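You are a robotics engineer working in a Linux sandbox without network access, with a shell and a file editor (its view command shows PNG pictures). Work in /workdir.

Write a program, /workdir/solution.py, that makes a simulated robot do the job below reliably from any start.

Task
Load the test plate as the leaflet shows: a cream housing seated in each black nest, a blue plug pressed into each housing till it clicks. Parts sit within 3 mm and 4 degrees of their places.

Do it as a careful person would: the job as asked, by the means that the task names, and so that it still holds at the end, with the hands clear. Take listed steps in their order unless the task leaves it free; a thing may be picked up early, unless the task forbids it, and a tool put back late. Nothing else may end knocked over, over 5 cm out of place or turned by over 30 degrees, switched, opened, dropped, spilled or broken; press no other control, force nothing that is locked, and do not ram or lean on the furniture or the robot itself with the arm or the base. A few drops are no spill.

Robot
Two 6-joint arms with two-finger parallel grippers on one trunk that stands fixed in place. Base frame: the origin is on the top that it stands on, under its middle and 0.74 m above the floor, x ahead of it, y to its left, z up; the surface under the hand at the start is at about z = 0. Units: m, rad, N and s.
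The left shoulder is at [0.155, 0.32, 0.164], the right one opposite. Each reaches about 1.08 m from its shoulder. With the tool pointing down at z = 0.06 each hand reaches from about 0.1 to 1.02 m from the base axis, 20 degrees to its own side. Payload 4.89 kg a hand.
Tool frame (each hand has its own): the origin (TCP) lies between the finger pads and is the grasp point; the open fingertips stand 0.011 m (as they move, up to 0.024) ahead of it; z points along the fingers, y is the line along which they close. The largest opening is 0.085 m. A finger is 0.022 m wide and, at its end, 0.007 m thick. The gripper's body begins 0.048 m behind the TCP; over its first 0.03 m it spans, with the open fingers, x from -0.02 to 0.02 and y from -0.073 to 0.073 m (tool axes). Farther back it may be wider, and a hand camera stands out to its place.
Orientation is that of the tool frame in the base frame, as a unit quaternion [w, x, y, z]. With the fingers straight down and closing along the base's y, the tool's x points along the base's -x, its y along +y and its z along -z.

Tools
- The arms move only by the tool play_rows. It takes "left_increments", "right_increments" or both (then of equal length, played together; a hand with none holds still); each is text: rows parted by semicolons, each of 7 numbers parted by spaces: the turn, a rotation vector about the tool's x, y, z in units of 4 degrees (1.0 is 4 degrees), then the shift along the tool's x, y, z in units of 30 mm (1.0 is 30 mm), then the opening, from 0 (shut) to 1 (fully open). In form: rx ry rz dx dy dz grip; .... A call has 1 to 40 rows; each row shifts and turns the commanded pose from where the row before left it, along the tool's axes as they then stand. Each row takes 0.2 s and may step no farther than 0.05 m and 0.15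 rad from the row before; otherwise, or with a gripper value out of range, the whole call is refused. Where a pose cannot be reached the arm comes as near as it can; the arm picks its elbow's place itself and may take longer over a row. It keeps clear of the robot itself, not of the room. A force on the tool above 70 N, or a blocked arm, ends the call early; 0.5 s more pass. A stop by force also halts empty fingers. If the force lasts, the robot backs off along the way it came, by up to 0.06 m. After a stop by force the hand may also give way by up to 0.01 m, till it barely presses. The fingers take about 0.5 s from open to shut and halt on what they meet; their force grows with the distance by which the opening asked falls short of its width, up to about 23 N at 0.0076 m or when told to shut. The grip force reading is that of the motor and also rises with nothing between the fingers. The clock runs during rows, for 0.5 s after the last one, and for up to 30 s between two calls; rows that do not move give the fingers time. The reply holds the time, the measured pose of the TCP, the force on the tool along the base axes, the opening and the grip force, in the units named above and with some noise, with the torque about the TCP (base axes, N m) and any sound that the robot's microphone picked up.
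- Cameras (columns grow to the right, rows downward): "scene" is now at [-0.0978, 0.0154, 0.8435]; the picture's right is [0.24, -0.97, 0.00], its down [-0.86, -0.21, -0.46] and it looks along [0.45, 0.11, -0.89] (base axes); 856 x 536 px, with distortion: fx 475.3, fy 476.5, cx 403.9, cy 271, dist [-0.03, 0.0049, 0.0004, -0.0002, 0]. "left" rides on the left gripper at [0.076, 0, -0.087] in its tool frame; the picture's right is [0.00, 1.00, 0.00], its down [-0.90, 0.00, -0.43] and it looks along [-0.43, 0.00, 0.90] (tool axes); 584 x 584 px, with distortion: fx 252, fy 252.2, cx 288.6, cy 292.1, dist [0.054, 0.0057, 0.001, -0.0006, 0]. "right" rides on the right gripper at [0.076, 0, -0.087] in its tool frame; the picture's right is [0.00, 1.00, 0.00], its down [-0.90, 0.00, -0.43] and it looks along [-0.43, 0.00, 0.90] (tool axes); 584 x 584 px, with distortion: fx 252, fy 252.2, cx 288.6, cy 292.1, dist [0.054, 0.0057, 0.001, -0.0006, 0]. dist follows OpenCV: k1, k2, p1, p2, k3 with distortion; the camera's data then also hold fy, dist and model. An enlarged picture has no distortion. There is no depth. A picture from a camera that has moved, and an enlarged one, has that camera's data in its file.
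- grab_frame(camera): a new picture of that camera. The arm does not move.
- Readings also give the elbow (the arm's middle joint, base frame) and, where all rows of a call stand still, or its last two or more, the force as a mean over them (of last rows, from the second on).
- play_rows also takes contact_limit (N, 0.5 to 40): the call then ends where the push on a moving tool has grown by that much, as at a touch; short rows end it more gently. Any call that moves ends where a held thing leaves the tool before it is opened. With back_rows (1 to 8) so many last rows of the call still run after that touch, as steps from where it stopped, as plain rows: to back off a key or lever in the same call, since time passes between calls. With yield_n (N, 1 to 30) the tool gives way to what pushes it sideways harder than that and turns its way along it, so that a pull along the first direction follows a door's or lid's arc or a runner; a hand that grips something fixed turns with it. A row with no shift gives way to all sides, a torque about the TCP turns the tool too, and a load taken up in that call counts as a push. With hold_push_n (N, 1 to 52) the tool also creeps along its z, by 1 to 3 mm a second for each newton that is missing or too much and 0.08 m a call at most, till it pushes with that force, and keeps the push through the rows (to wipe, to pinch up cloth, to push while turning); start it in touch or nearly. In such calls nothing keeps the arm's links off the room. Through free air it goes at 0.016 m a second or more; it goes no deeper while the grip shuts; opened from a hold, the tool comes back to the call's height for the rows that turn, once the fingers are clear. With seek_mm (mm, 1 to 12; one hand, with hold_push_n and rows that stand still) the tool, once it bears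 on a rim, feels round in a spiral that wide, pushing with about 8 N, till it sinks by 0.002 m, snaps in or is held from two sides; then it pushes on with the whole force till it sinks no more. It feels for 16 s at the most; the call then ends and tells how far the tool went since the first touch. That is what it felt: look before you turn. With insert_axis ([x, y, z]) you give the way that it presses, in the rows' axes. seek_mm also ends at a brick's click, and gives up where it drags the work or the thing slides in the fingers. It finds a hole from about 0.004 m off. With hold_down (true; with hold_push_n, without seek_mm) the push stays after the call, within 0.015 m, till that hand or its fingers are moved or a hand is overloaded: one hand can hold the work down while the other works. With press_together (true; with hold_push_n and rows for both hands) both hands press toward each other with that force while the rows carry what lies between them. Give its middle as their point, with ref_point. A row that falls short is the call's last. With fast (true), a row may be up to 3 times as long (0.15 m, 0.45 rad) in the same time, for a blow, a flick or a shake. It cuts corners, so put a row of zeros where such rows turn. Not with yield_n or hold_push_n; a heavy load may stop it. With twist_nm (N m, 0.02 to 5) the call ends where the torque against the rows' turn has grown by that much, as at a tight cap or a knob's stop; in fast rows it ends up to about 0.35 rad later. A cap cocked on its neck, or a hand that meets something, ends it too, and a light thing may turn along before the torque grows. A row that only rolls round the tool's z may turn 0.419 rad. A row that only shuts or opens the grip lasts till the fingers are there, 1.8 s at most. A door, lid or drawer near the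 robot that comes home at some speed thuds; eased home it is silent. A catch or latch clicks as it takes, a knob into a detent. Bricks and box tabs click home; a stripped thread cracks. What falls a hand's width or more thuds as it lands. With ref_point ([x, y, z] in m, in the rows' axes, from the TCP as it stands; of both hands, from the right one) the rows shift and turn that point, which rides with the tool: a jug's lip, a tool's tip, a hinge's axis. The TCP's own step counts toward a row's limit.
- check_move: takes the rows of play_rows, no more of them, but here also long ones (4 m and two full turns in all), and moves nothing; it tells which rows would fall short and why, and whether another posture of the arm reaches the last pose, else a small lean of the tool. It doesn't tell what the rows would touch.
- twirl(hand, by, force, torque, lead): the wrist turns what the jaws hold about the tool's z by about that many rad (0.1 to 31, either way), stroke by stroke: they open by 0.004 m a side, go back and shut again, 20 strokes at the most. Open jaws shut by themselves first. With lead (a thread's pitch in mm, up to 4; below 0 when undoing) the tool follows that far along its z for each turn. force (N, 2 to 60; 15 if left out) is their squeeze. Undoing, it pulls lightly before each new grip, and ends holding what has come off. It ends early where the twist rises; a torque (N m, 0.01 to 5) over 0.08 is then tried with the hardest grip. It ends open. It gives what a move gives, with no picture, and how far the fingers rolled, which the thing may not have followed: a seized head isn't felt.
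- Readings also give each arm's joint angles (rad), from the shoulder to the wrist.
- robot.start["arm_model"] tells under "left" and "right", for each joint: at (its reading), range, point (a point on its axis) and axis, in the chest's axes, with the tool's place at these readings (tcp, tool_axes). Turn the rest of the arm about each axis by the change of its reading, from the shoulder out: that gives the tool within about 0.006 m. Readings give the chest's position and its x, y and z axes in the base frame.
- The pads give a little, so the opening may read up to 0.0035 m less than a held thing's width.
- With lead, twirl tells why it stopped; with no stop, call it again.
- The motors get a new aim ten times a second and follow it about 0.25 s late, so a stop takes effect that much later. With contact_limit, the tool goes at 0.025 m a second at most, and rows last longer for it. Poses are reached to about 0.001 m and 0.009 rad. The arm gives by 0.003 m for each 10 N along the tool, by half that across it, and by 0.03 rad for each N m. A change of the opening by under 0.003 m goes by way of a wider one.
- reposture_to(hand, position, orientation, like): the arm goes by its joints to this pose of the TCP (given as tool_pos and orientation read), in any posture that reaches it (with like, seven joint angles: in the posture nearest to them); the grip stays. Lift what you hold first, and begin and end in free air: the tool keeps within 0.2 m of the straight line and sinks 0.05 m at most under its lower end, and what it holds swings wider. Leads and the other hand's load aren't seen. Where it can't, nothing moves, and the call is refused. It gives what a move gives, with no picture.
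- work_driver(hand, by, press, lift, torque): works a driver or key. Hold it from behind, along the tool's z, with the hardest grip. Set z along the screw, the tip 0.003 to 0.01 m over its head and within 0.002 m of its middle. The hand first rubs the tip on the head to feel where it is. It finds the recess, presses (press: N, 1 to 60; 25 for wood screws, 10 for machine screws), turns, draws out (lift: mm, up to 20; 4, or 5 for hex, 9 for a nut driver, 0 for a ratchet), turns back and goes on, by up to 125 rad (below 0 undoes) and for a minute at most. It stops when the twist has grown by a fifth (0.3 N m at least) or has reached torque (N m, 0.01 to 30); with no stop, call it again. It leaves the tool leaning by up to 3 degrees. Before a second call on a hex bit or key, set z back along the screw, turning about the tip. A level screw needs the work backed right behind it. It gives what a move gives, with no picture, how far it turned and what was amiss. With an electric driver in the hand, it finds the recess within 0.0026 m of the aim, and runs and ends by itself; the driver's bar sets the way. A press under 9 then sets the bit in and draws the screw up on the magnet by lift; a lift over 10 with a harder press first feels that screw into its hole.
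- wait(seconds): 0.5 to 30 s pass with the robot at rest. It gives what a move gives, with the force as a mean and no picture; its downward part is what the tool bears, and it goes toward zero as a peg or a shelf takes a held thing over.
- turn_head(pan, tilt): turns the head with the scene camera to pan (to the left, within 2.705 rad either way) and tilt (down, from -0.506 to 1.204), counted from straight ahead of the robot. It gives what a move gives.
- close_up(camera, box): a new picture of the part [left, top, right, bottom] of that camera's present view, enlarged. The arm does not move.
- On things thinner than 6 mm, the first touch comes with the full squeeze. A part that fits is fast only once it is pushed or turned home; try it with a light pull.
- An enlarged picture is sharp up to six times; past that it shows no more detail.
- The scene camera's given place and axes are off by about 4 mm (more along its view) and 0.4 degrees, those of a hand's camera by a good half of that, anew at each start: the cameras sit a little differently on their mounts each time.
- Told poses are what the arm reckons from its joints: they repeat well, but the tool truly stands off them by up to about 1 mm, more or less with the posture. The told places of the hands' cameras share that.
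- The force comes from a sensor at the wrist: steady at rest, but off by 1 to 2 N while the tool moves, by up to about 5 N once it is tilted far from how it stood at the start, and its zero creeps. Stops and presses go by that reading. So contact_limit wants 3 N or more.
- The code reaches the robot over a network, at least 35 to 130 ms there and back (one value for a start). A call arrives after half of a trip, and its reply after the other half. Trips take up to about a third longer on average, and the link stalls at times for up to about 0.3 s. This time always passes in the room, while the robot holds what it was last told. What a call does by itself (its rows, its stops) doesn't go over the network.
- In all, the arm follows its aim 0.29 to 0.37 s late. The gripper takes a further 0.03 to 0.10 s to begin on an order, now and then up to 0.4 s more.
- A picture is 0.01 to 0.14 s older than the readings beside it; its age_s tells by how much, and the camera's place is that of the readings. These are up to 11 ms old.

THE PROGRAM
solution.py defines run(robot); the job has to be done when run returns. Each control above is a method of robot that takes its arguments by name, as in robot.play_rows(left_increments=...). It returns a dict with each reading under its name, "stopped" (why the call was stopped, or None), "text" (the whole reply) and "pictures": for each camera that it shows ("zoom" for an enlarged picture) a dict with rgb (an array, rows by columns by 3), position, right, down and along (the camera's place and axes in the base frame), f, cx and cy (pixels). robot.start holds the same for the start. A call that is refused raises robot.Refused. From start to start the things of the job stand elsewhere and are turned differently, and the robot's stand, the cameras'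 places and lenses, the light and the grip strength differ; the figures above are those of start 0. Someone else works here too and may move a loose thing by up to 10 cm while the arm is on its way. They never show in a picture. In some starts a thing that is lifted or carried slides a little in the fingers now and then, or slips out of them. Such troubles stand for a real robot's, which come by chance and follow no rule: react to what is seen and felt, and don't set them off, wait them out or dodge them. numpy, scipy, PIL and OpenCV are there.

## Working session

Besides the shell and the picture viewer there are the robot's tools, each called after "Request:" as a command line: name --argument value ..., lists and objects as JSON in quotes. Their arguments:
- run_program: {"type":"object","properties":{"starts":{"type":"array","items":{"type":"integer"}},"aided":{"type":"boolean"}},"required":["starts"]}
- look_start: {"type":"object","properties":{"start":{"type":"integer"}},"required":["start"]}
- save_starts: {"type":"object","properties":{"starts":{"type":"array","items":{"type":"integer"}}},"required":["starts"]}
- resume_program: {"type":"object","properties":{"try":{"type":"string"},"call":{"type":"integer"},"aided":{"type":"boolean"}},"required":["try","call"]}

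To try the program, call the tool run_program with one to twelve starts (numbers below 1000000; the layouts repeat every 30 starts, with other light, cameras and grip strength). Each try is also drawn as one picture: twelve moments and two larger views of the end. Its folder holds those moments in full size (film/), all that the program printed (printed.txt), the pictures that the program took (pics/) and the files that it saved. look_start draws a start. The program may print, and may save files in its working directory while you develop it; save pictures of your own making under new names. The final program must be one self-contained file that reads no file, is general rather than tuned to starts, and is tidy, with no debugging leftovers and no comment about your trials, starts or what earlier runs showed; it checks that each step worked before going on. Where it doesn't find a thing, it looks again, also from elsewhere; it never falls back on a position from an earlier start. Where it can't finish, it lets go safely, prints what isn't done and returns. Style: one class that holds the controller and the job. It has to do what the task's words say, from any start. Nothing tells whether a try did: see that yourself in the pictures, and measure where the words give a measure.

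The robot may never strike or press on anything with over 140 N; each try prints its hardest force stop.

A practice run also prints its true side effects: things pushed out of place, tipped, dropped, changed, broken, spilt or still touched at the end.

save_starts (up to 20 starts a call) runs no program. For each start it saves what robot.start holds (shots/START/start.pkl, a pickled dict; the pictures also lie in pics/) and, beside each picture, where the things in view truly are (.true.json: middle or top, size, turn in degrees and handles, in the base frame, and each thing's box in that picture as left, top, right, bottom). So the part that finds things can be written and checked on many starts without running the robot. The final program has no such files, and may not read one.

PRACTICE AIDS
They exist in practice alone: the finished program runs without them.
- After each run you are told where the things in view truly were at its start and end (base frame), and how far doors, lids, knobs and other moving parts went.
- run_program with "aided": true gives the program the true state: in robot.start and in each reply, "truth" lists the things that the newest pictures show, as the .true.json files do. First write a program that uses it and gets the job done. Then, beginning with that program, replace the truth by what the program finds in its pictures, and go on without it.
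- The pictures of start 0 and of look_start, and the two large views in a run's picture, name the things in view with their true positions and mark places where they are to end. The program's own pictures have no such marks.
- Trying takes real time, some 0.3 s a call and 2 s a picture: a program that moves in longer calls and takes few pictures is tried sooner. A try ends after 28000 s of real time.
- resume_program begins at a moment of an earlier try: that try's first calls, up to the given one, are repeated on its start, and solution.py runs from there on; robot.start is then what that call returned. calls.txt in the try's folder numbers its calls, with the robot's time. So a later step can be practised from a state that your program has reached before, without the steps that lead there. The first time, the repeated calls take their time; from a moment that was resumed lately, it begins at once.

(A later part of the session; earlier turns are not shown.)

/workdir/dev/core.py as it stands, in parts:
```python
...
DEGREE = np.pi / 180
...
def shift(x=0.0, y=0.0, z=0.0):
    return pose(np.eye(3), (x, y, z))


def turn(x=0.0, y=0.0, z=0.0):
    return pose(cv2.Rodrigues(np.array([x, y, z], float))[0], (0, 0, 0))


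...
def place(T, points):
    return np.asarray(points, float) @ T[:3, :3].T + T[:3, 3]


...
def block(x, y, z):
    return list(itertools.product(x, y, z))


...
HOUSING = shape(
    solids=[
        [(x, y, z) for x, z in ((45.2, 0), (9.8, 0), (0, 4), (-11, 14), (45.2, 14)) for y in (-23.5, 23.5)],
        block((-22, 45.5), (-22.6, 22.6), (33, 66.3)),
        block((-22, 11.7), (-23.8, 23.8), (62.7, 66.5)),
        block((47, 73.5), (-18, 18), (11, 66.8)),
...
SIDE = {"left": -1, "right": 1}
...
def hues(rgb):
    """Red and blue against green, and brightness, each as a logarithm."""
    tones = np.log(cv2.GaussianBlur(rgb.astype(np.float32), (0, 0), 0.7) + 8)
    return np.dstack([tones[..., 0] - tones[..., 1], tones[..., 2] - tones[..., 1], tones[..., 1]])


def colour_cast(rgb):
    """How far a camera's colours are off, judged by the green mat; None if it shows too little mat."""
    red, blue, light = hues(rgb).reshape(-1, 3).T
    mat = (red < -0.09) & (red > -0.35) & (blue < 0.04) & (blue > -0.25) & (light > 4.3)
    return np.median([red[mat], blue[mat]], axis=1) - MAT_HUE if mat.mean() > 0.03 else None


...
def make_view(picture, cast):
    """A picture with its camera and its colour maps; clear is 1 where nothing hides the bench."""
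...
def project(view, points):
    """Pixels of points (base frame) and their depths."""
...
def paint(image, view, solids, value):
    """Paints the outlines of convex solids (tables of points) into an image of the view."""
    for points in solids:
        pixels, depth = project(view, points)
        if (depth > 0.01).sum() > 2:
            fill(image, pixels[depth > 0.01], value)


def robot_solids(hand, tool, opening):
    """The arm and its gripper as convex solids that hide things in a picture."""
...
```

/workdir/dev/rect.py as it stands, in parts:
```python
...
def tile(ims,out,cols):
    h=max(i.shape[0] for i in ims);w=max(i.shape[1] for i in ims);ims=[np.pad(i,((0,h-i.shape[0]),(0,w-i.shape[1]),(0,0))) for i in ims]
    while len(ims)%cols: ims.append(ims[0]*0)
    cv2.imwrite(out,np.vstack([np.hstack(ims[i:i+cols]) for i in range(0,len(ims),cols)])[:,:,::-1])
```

Request:
run_program --starts '[30,38,44,46,51,58,59,41]' --aided true

```text
start 30: the program ran to its end; ended at 23 s after 12 calls; force stops 0; side effects: none; picture: runs/015_start30/film.png
truly, at the start (base frame, m): valve housing middle [0.104, 0.216, 0.052], turned 8.0 degrees; valve housing middle [0.307, 0.367, 0.06], turned -91.0 degrees; valve housing middle [0.483, 0.418, 0.057], turned 0.0 degrees; test plug middle [0.361, -0.152, 0.017], turned -5.0 degrees; test plug middle [0.103, 0.02, 0.013], turned 11.0 degrees; test plug middle [0.158, -0.005, 0.013], turned 151.0 degrees; leaflet middle [0.527, 0.042, 0.133], turned -90.0 degrees; pocket tray middle [0.307, 0.365, 0.011], turned -91.0 degrees
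truly, at the end (base frame, m): valve housing middle [0.104, 0.216, 0.052], turned 8.0 degrees; valve housing middle [0.307, 0.367, 0.06], turned -91.0 degrees; valve housing middle [0.483, 0.418, 0.057], turned 0.0 degrees; test plug middle [0.361, -0.152, 0.017], turned -5.0 degrees; test plug middle [0.103, 0.02, 0.013], turned 11.0 degrees; test plug middle [0.158, -0.005, 0.013], turned 151.0 degrees; leaflet middle [0.527, 0.042, 0.133], turned -90.0 degrees; pocket tray middle [0.307, 0.365, 0.011], turned -91.0 degrees; plug tray middle [0.293, -0.171, 0.006], turned -80.0 degrees

start 38: the program ran to its end; ended at 22 s after 12 calls; force stops 0; side effects: none; picture: runs/015_start38/film.png
truly, at the start (base frame, m): valve housing middle [0.187, 0.283, 0.056], turned -97.0 degrees; valve housing middle [0.335, 0.417, 0.06], turned -90.0 degrees; valve housing middle [0.432, 0.417, 0.06], turned -90.0 degrees; test plug middle [0.31, -0.13, 0.017], turned 110.0 degrees; test plug middle [0.141, 0.084, 0.013], turned 174.0 degrees; test plug middle [0.48, 0.125, 0.013], turned -27.0 degrees; pocket tray middle [0.335, 0.415, 0.011], turned -90.0 degrees; plug tray middle [0.345, -0.128, 0.006], turned -107.0 degrees; leaflet middle [0.632, 0.15, 0.133], turned -90.0 degrees; retaining cap middle [0.388, -0.273, 0.012], turned 90.0 degrees
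truly, at the end (base frame, m): valve housing middle [0.187, 0.283, 0.056], turned -97.0 degrees; valve housing middle [0.335, 0.417, 0.06], turned -90.0 degrees; valve housing middle [0.432, 0.417, 0.06], turned -90.0 degrees; test plug middle [0.31, -0.13, 0.017], turned 110.0 degrees; test plug middle [0.141, 0.084, 0.013], turned 174.0 degrees; test plug middle [0.48, 0.125, 0.013], turned -27.0 degrees; plug tray middle [0.345, -0.128, 0.006], turned -107.0 degrees; leaflet middle [0.632, 0.15, 0.133], turned -90.0 degrees

start 44: the program ran to its end; ended at 22 s after 12 calls; force stops 0; side effects: none; picture: runs/015_start44/film.png
truly, at the start (base frame, m): valve housing middle [0.188, 0.65, 0.06], turned -97.0 degrees; valve housing middle [0.408, 0.432, 0.052], turned 91.0 degrees; test plug middle [0.417, 0.32, 0.013], turned -74.0 degrees; test plug middle [0.079, 0.198, 0.013], turned -147.0 degrees; test plug middle [0.447, 0.053, 0.013], turned -21.0 degrees; leaflet middle [0.561, 0.477, 0.133], turned -86.0 degrees; retaining cap middle [0.338, -0.023, 0.012], turned 90.0 degrees; retaining cap middle [0.268, -0.023, 0.012], turned 90.0 degrees; diaphragm middle [0.338, -0.09, 0.012], turned 90.0 degrees; plug tray middle [0.278, 0.115, 0.006], turned -90.0 degrees; diaphragm tray middle [0.268, -0.055, 0.005], turned -90.0 degrees; diaphragm middle [0.268, -0.09, 0.012], turned 90.0 degrees; plunger middle [0.338, -0.17, 0.018], turned 90.0 degrees; retaining cap middle [0.198, -0.023, 0.012], turned 90.0 degrees; plunger middle [0.268, -0.17, 0.018], turned 90.0 degrees; diaphragm middle [0.198, -0.09, 0.012], turned 90.0 degrees
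truly, at the end (base frame, m): valve housing middle [0.092, 0.661, 0.06], turned -97.0 degrees; valve housing middle [0.188, 0.65, 0.06], turned -97.0 degrees; valve housing middle [0.408, 0.432, 0.052], turned 91.0 degrees; test plug middle [0.417, 0.32, 0.013], turned -74.0 degrees; test plug middle [0.079, 0.198, 0.013], turned -147.0 degrees; test plug middle [0.447, 0.053, 0.013], turned -21.0 degrees; plug tray middle [0.278, 0.115, 0.006], turned -90.0 degrees; retaining cap middle [0.268, -0.023, 0.012], turned 90.0 degrees; retaining cap middle [0.338, -0.023, 0.012], turned 90.0 degrees; retaining cap middle [0.198, -0.023, 0.012], turned 90.0 degrees; diaphragm tray middle [0.268, -0.055, 0.005], turned -90.0 degrees; diaphragm middle [0.268, -0.09, 0.012], turned 90.0 degrees; diaphragm middle [0.338, -0.09, 0.012], turned 90.0 degrees; diaphragm middle [0.198, -0.09, 0.012], turned 90.0 degrees; plunger middle [0.268, -0.17, 0.018], turned 90.0 degrees; plunger middle [0.338, -0.17, 0.018], turned 90.0 degrees

start 46: the program ran to its end; ended at 22 s after 12 calls; force stops 0; side effects: none; picture: runs/015_start46/film.png
truly, at the start (base frame, m): valve housing middle [0.193, 0.29, 0.052], turned -168.0 degrees; valve housing middle [0.348, 0.467, 0.06], turned -86.0 degrees; valve housing middle [0.445, 0.474, 0.06], turned -86.0 degrees; test plug middle [0.371, -0.108, 0.017], turned -174.0 degrees; test plug middle [0.123, 0.041, 0.013], turned 37.0 degrees; test plug middle [0.471, 0.213, 0.013], turned 130.0 degrees; leaflet middle [0.63, 0.194, 0.133], turned -90.0 degrees; diaphragm middle [0.388, -0.29, 0.012], turned 90.0 degrees; retaining cap middle [0.388, -0.223, 0.012], turned 90.0 degrees; plunger middle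 [0.388, -0.37, 0.018], turned 90.0 degrees; diaphragm middle [0.318, -0.29, 0.012], turned 90.0 degrees; leaflet middle [0.612, -0.535, 0.133], turned -90.0 degrees; retaining cap middle [0.318, -0.223, 0.012], turned 90.0 degrees; plunger middle [0.318, -0.37, 0.018], turned 90.0 degrees; diaphragm tray middle [0.318, -0.255, 0.005], turned -90.0 degrees; plunger holder middle [0.318, -0.37, 0.007], turned -90.0 degrees
truly, at the end (base frame, m): valve housing middle [0.193, 0.29, 0.052], turned -168.0 degrees; valve housing middle [0.348, 0.467, 0.06], turned -86.0 degrees; valve housing middle [0.445, 0.474, 0.06], turned -86.0 degrees; test plug middle [0.371, -0.108, 0.017], turned -174.0 degrees; test plug middle [0.123, 0.041, 0.013], turned 37.0 degrees; test plug middle [0.471, 0.213, 0.013], turned 130.0 degrees; plug tray middle [0.384, -0.083, 0.006], turned -101.0 degrees; leaflet middle [0.63, 0.194, 0.133], turned -90.0 degrees

start 51: the program ran to its end; ended at 22 s after 12 calls; force stops 0; side effects: none; picture: runs/015_start51/film.png
truly, at the start (base frame, m): valve housing middle [0.477, 0.207, 0.052], turned 76.0 degrees; valve housing middle [0.332, 0.401, 0.06], turned -88.0 degrees; valve housing middle [0.429, 0.404, 0.06], turned -88.0 degrees; test plug middle [0.102, 0.015, 0.013], turned 156.0 degrees; test plug middle [0.231, -0.188, 0.017], turned 101.0 degrees; test plug middle [0.481, -0.015, 0.013], turned -42.0 degrees; leaflet middle [0.633, 0.143, 0.133], turned -90.0 degrees; pocket tray middle [0.332, 0.399, 0.011], turned -88.0 degrees; retaining cap middle [0.388, -0.273, 0.012], turned 90.0 degrees; plug tray middle [0.296, -0.16, 0.006], turned -87.0 degrees
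truly, at the end (base frame, m): valve housing middle [0.477, 0.207, 0.052], turned 76.0 degrees; valve housing middle [0.332, 0.401, 0.06], turned -88.0 degrees; valve housing middle [0.429, 0.404, 0.06], turned -88.0 degrees; test plug middle [0.102, 0.015, 0.013], turned 156.0 degrees; test plug middle [0.231, -0.188, 0.017], turned 101.0 degrees; test plug middle [0.481, -0.015, 0.013], turned -42.0 degrees; plug tray middle [0.296, -0.16, 0.006], turned -87.0 degrees; leaflet middle [0.633, 0.143, 0.133], turned -90.0 degrees; pocket tray middle [0.332, 0.399, 0.011], turned -88.0 degrees

start 58: the program ran to its end; ended at 24 s after 12 calls; force stops 0; side effects: none; picture: runs/015_start58/film.png
truly, at the start (base frame, m): valve housing middle [0.071, 0.723, 0.057], turned 170.0 degrees; valve housing middle [0.254, 0.796, 0.06], turned -92.0 degrees; valve housing middle [0.351, 0.793, 0.06], turned -92.0 degrees; test plug middle [0.198, 0.445, 0.013], turned 154.0 degrees; test plug middle [0.449, 0.38, 0.013], turned -67.0 degrees; test plug middle [0.476, 0.518, 0.013], turned -166.0 degrees; plunger middle [0.388, -0.02, 0.018], turned 90.0 degrees; diaphragm middle [0.388, 0.06, 0.012], turned 90.0 degrees; retaining cap middle [0.388, 0.127, 0.012], turned 90.0 degrees; plunger middle [0.318, -0.02, 0.018], turned 90.0 degrees; diaphragm middle [0.318, 0.06, 0.012], turned 90.0 degrees; pocket tray middle [0.254, 0.794, 0.011], turned -92.0 degrees; retaining cap middle [0.318, 0.127, 0.012], turned 90.0 degrees; diaphragm tray middle [0.318, 0.095, 0.005], turned -90.0 degrees; plunger holder middle [0.318, -0.02, 0.007], turned -90.0 degrees; plunger middle [0.248, -0.02, 0.018], turned 90.0 degrees
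truly, at the end (base frame, m): valve housing middle [0.071, 0.723, 0.057], turned 170.0 degrees; valve housing middle [0.254, 0.796, 0.06], turned -92.0 degrees; valve housing middle [0.351, 0.793, 0.06], turned -92.0 degrees; test plug middle [0.198, 0.445, 0.013], turned 154.0 degrees; test plug middle [0.449, 0.38, 0.013], turned -67.0 degrees; test plug middle [0.476, 0.518, 0.013], turned -166.0 degrees; retaining cap middle [0.248, 0.127, 0.012], turned 90.0 degrees; retaining cap middle [0.318, 0.127, 0.012], turned 90.0 degrees; diaphragm middle [0.248, 0.06, 0.012], turned 90.0 degrees; diaphragm middle [0.318, 0.06, 0.012], turned 90.0 degrees; diaphragm tray middle [0.318, 0.095, 0.005], turned -90.0 degrees; plunger middle [0.248, -0.02, 0.018], turned 90.0 degrees; plunger middle [0.318, -0.02, 0.018], turned 90.0 degrees; retaining cap middle [0.388, 0.127, 0.012], turned 90.0 degrees; diaphragm middle [0.388, 0.06, 0.012], turned 90.0 degrees; plunger holder middle [0.318, -0.02, 0.007], turned -90.0 degrees

start 59: the program ran to its end; ended at 23 s after 12 calls; force stops 0; side effects: none; picture: runs/015_start59/film.png
truly, at the start (base frame, m): valve housing middle [0.141, 0.809, 0.057], turned -125.0 degrees; valve housing middle [0.327, 0.815, 0.06], turned -95.0 degrees; valve housing middle [0.424, 0.807, 0.06], turned -95.0 degrees; test plug middle [0.148, 0.518, 0.013], turned -99.0 degrees; test plug middle [0.528, 0.357, 0.013], turned -44.0 degrees; test plug middle [0.441, 0.489, 0.015], turned -68.0 degrees; plunger middle [0.388, -0.02, 0.018], turned 90.0 degrees; diaphragm middle [0.388, 0.06, 0.012], turned 90.0 degrees; plunger middle [0.318, -0.02, 0.018], turned 90.0 degrees; diaphragm middle [0.318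, 0.06, 0.012], turned 90.0 degrees; retaining cap middle [0.388, 0.127, 0.012], turned 90.0 degrees; plunger holder middle [0.318, -0.02, 0.007], turned -90.0 degrees; retaining cap middle [0.318, 0.127, 0.012], turned 90.0 degrees; pocket tray middle [0.327, 0.813, 0.011], turned -95.0 degrees; diaphragm tray middle [0.318, 0.095, 0.005], turned -90.0 degrees; plunger middle [0.248, -0.02, 0.018], turned 90.0 degrees
truly, at the end (base frame, m): valve housing middle [0.141, 0.809, 0.057], turned -125.0 degrees; valve housing middle [0.327, 0.815, 0.06], turned -95.0 degrees; valve housing middle [0.424, 0.807, 0.06], turned -95.0 degrees; test plug middle [0.148, 0.518, 0.013], turned -99.0 degrees; test plug middle [0.528, 0.357, 0.013], turned -44.0 degrees; test plug middle [0.441, 0.489, 0.015], turned -68.0 degrees; retaining cap middle [0.248, 0.127, 0.012], turned 90.0 degrees; retaining cap middle [0.318, 0.127, 0.012], turned 90.0 degrees; diaphragm middle [0.248, 0.06, 0.012], turned 90.0 degrees; diaphragm middle [0.318, 0.06, 0.012], turned 90.0 degrees; diaphragm tray middle [0.318, 0.095, 0.005], turned -90.0 degrees; plunger middle [0.248, -0.02, 0.018], turned 90.0 degrees; plunger middle [0.318, -0.02, 0.018], turned 90.0 degrees; retaining cap middle [0.388, 0.127, 0.012], turned 90.0 degrees; diaphragm middle [0.388, 0.06, 0.012], turned 90.0 degrees; plunger holder middle [0.318, -0.02, 0.007], turned -90.0 degrees
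short (np.float64(0.0020808652046684865), np.float64(0.006435053914985424)) t: 18.0
left_tool_pos: [0.2012, 0.6877, 0.6209]
left_orientation: [0.0, 0.016, 1.0, -0.003]
left_ft_force: [0.3, 0.2, 0.5]
left_mean force: [0.43, 0.18, 0.23]
left_wrist_torque: [-0.04, 0.04, 0.01]
le

start 41: the program ran to its end; ended at 24 s after 12 calls; force stops 0; side effects: none; picture: runs/015_start41/film.png
truly, at the start (base frame, m): valve housing middle [0.166, 0.596, 0.052], turned -3.0 degrees; valve housing middle [0.342, 0.727, 0.06], turned -89.0 degrees; valve housing middle [0.439, 0.729, 0.06], turned -89.0 degrees; test plug middle [0.043, 0.304, 0.013], turned -173.0 degrees; test plug middle [0.169, 0.287, 0.013], turned -142.0 degrees; test plug middle [0.2, 0.135, 0.013], turned 154.0 degrees; pocket tray middle [0.342, 0.726, 0.011], turned -89.0 degrees; retaining cap middle [0.388, 0.027, 0.012], turned 90.0 degrees; diaphragm middle [0.388, -0.04, 0.012], turned 90.0 degrees; plunger middle [0.388, -0.12, 0.018], turned 90.0 degrees; retaining cap middle [0.318, 0.027, 0.012], turned 90.0 degrees; diaphragm middle [0.318, -0.04, 0.012], turned 90.0 degrees; diaphragm tray middle [0.318, -0.005, 0.005], turned -90.0 degrees; plunger middle [0.318, -0.12, 0.018], turned 90.0 degrees; plunger holder middle [0.318, -0.12, 0.007], turned -90.0 degrees; retaining cap middle [0.248, 0.027, 0.012], turned 90.0 degrees
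truly, at the end (base frame, m): valve housing middle [0.166, 0.596, 0.052], turned -3.0 degrees; valve housing middle [0.342, 0.727, 0.06], turned -89.0 degrees; valve housing middle [0.439, 0.729, 0.06], turned -89.0 degrees; test plug middle [0.043, 0.304, 0.013], turned -173.0 degrees; test plug middle [0.169, 0.287, 0.013], turned -142.0 degrees; test plug middle [0.2, 0.135, 0.013], turned 154.0 degrees; retaining cap middle [0.248, 0.027, 0.012], turned 90.0 degrees; retaining cap middle [0.318, 0.027, 0.012], turned 90.0 degrees; plug tray middle [0.328, 0.165, 0.006], turned -90.0 degrees; retaining cap middle [0.388, 0.027, 0.012], turned 90.0 degrees; diaphragm tray middle [0.318, -0.005, 0.005], turned -90.0 degrees; diaphragm middle [0.248, -0.04, 0.012], turned 90.0 degrees; diaphragm middle [0.318, -0.04, 0.012], turned 90.0 degrees; diaphragm middle [0.388, -0.04, 0.012], turned 90.0 degrees; plunger middle [0.248, -0.12, 0.018], turned 90.0 degrees; plunger middle [0.318, -0.12, 0.018], turned 90.0 degrees
```

```bash
cd /workdir/dev && cat > v3.py <<'E'
from core import *
import pickle,glob,sys
from rect import tile
def load(s,run='015'):
    L=pickle.load(open(glob.glob(f'/workdir/runs/{run}_start{s}')[0]+'/log.pkl','rb'));V=[]
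    for l in L:
        c=colour_cast(l['pic']['rgb']);v=make_view(l['pic'],c if c is not None else np.zeros(len(V[-1].cast)));v.cast=c;v.rgb=l['pic']['rgb'];v.tag=l['tag']
        for h in SIDE: paint(v.clear,v,robot_solids(h,l['T'][h],l['op'][h]),0)
        V.append(v)
    T={}
    for l in L:
        for t in l['truth']: T[(t['name'],tuple(t['centre']))]=t
    return V,list(T.values())
if __name__=='__main__':
    ims=[]
    for s in sys.argv[1:]:
        V,_=load(s);print([np.round(v.cast,3) for v in V])
        V=[v for v in V if v.tag!='s']
        ims+=[cv2.resize(v.rgb,(430,430),interpolation=cv2.INTER_AREA) for v in V]
        for v in V:
            c=v.colours;m=np.dstack([c['cream']+.4*c['dark'],c['cream']+.4*c['mat'],c['blue']+.4*c['dark']])*v.clear[...,None]+.25*(1-v.clear[...,None])
            ims.append(cv2.resize(np.uint8(np.clip(m,0,1)*255),(430,430),interpolation=cv2.INTER_AREA))
    tile(ims,'a.png',4)
E
python3 v3.py 38 44
```

```text
[array([ 0.003, -0.025]), array([ 0.002, -0.019]), array([-0.064,  0.018]), array([ 0.005, -0.016]), array([ 0.001, -0.013])]
[array([ 0.029, -0.035]), array([ 0.039, -0.018]), array([ 0.069, -0.085]), array([ 0.054, -0.056]), array([ 0.052, -0.059])]
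```

View /workdir/dev/a.png

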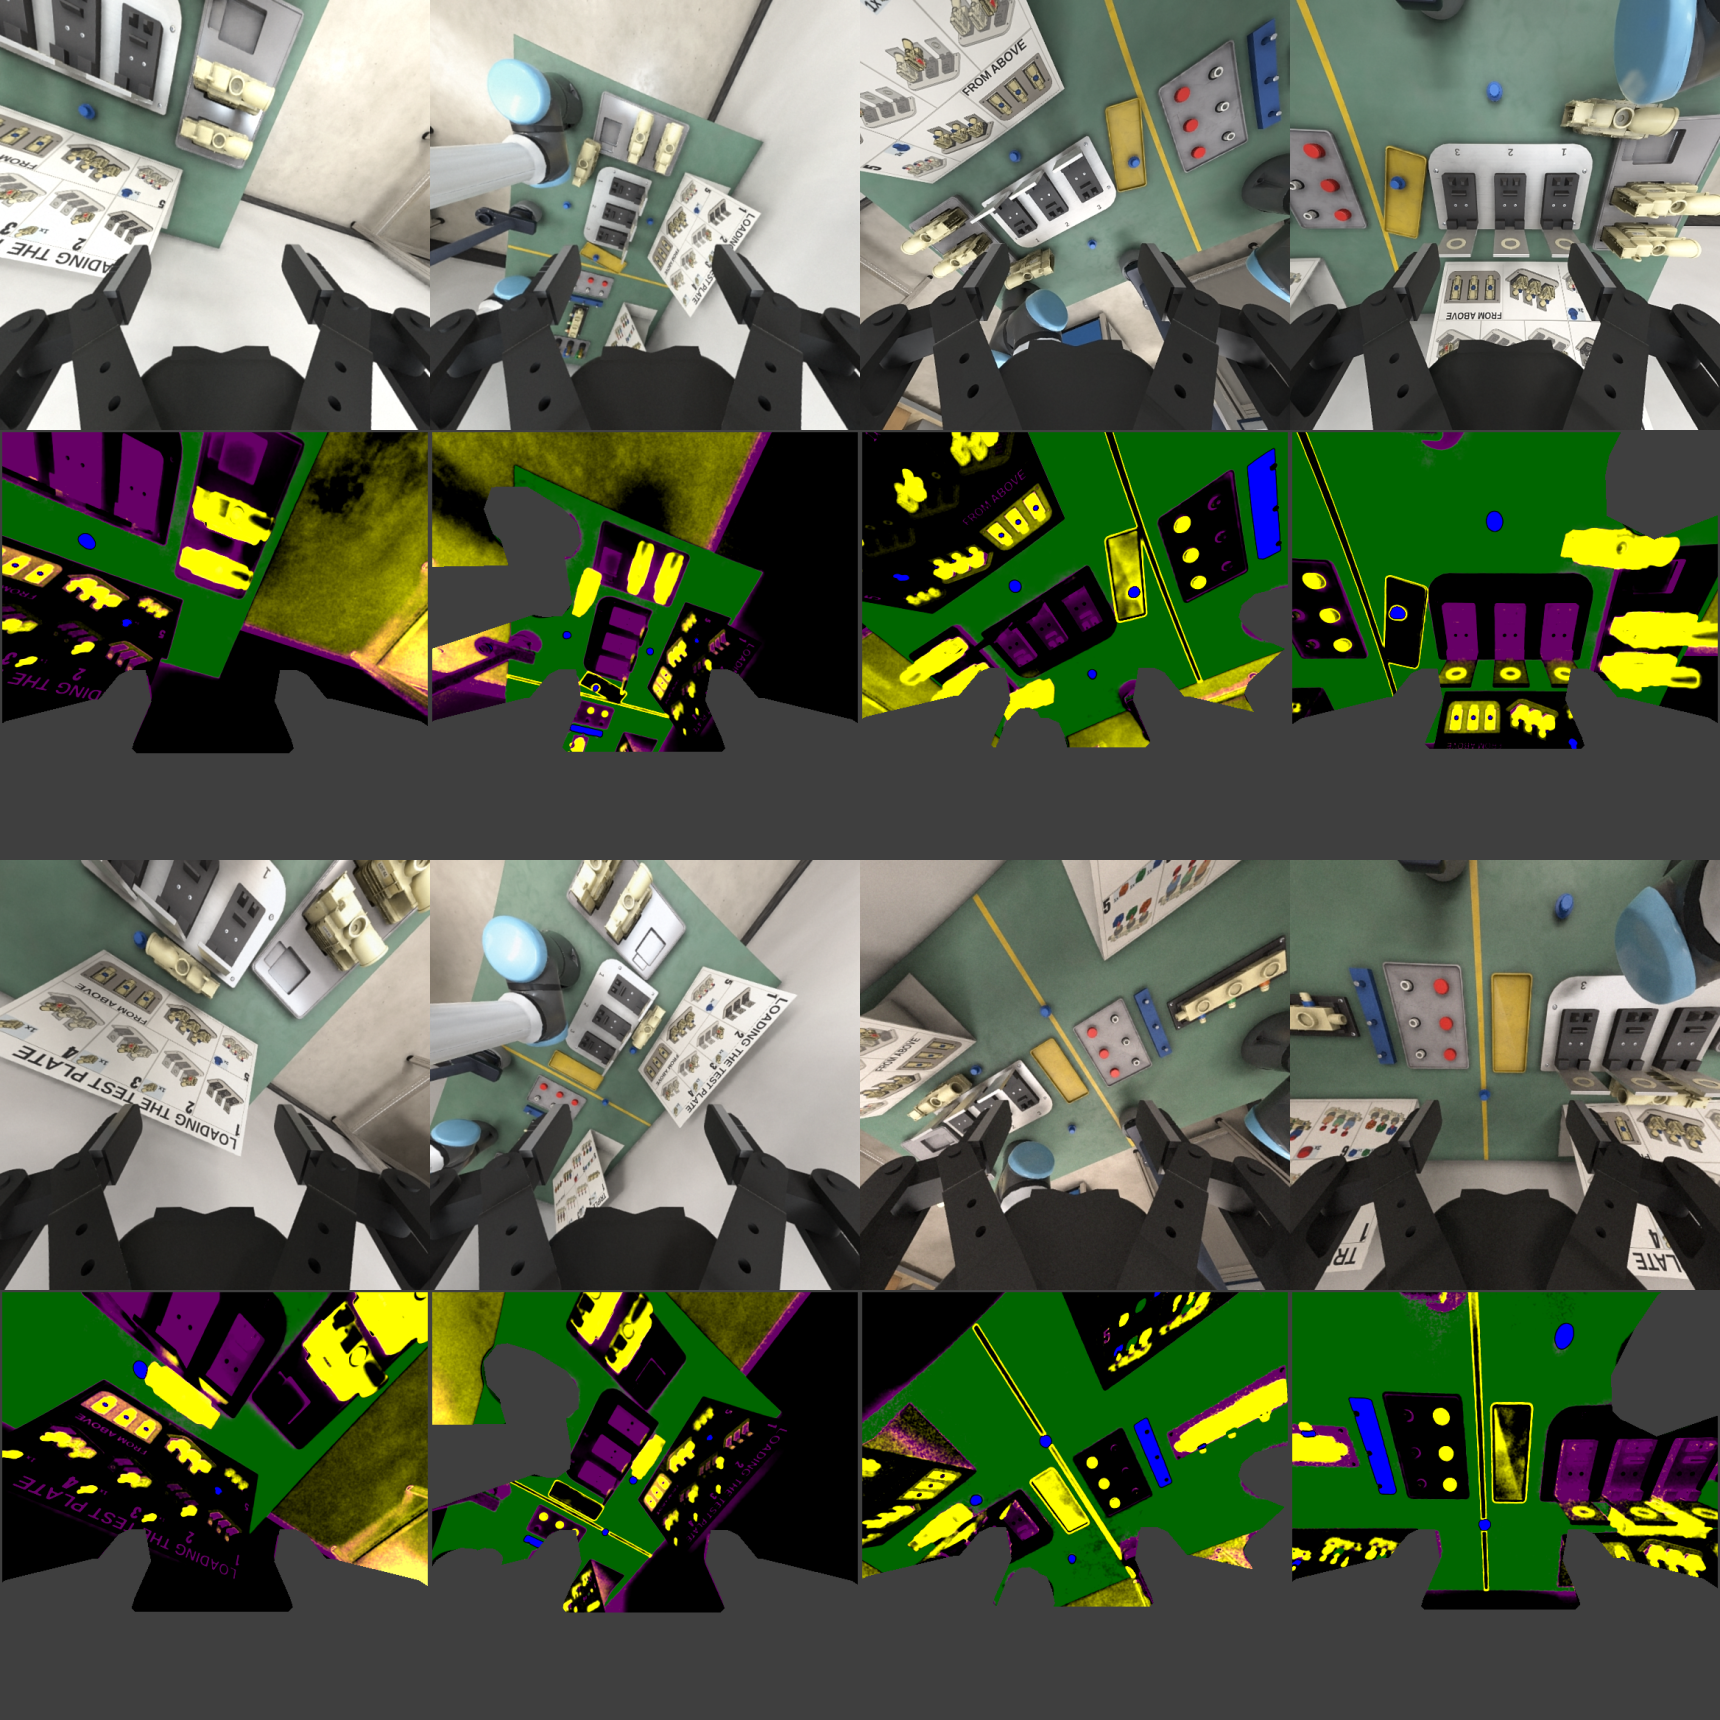

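```bash
cd /workdir/dev && cat > v4.py <<'E'
from v3 import *
np.set_printoptions(precision=2,suppress=True,linewidth=200)
def hpose(t): return shift(*t['centre'])@turn(z=t['yaw']*DEGREE)@turn(y=-t['tilt']*DEGREE)@shift(z=-.052)
if __name__=='__main__':
  S={k:[] for k in 'HYFT'}
  for s in (30,38,44,46,51,58,59,41):
    V,T=load(s)
    for v in V:
        h=hues(v.rgb)-np.r_[v.cast,0]
        M={k:np.zeros(v.clear.shape,np.uint8) for k in S}
        for t in T:
            if t['name']=='pocket tray': paint(M['T'],v,[place(shift(*t['centre'])@turn(z=t['yaw']*DEGREE),block((-.08,.08),(-.14,.14),(.01,)))],1)
            if t['name']=='plug tray': paint(M['Y'],v,[place(shift(*t['centre'])@turn(z=t['yaw']*DEGREE),block((-.03,.03),(-.09,.09),(0,)))],1)
        for t in T:
            if t['name']=='valve housing': paint(M['H'],v,[place(hpose(t),c) for c in HOUSING.corners],1)
        M['T']&=1-cv2.dilate(M['H'],np.ones((9,9)));M['H']=cv2.erode(M['H'],np.ones((7,7)))
        if v.tag=='l1' and s in (38,46,51): M['F'][10:40,250:400]=1
        for k in S: S[k].append(h[(M[k]>0)&(v.clear>0)])
  for k in S:
    X=np.vstack(S[k])
    for lo,hi in ((0,3.6),(3.6,4.2),(4.2,5),(5,5.35),(5.35,5.48),(5.48,5.53),(5.53,6)):
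        x=X[(X[:,2]>lo)&(X[:,2]<=hi)]
        if len(x)>100: print(k,lo,f'{len(x)/len(X):.2f}',np.percentile(x[:,0],[5,25,50,75,95]),np.percentile(x[:,1],[5,25,50,75,95]))
  ims=[]
  for s,i in ((38,1),(44,0),(38,2)):
    V,T=load(s);v=V[i];im=v.rgb.copy()
    t=[t for t in T if t['name']=='leaflet' and t['centre'][1]>0][0];P=shift(*t['centre'][:2])@turn(z=(t['yaw']+90)*DEGREE)
    for pts in (block((-.0965,.0965),(-.21,.21),(0,)),block((-.0965,),(-.21,.21),(0,))+block((0.0,),(-.21,.21),(.265,))):
        cv2.polylines(im,[cv2.convexHull(np.int32(project(v,place(P,pts))[0]))],True,(255,0,0),1)
    ims.append(im)
  tile(ims,'a.png',3)
E
python3 v4.py
```

```text
H 3.6 0.02 [0.04 0.05 0.07 0.08 0.1 ] [-0.43 -0.35 -0.31 -0.28 -0.23]
H 4.2 0.19 [0.01 0.03 0.05 0.06 0.08] [-0.33 -0.27 -0.25 -0.22 -0.09]
H 5 0.28 [0.   0.02 0.03 0.04 0.06] [-0.27 -0.23 -0.21 -0.18 -0.13]
H 5.35 0.19 [-0.01  0.    0.02  0.03  0.04] [-0.22 -0.2  -0.18 -0.16 -0.12]
H 5.48 0.12 [-0.04 -0.03  0.    0.02  0.03] [-0.2  -0.17 -0.14 -0.09 -0.03]
H 5.53 0.19 [-0.04 -0.03 -0.01  0.    0.02] [-0.17 -0.13 -0.08 -0.04  0.01]
Y 3.6 0.00 [-0.62 -0.56 -0.5  -0.43 -0.28] [0.44 0.54 0.57 0.59 0.61]
Y 4.2 0.17 [-0.47  0.08  0.14  0.15  0.16] [-0.89 -0.83 -0.74 -0.37  0.54]
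Y 5 0.79 [0.11 0.12 0.14 0.14 0.15] [-0.93 -0.85 -0.77 -0.63 -0.54]
Y 5.35 0.04 [0.09 0.1  0.11 0.13 0.14] [-0.86 -0.76 -0.68 -0.55 -0.51]
F 4.2 0.02 [-0.08  0.02  0.03  0.03  0.05] [-0.07 -0.05 -0.04 -0.03 -0.01]
F 5 0.20 [0.02 0.03 0.03 0.03 0.04] [-0.06 -0.06 -0.05 -0.05 -0.04]
F 5.35 0.77 [0.02 0.02 0.03 0.03 0.03] [-0.05 -0.05 -0.05 -0.04 -0.04]
T 3.6 0.01 [-0.    0.01  0.02  0.03  0.04] [-0.    0.01  0.01  0.02  0.04]
T 4.2 0.28 [-0.02 -0.    0.01  0.01  0.02] [0.   0.01 0.02 0.03 0.04]
T 5 0.61 [-0.02 -0.01  0.    0.01  0.02] [-0.    0.01  0.02  0.03  0.04]
T 5.35 0.05 [-0.04 -0.03 -0.02 -0.01  0.02] [0.01 0.01 0.02 0.03 0.04]
T 5.48 0.01 [-0.04 -0.04 -0.03 -0.02 -0.01] [-0.02 -0.    0.01  0.02  0.05]
T 5.53 0.04 [-0.04 -0.04 -0.04 -0.03 -0.01] [0.01 0.01 0.01 0.01 0.03]
```

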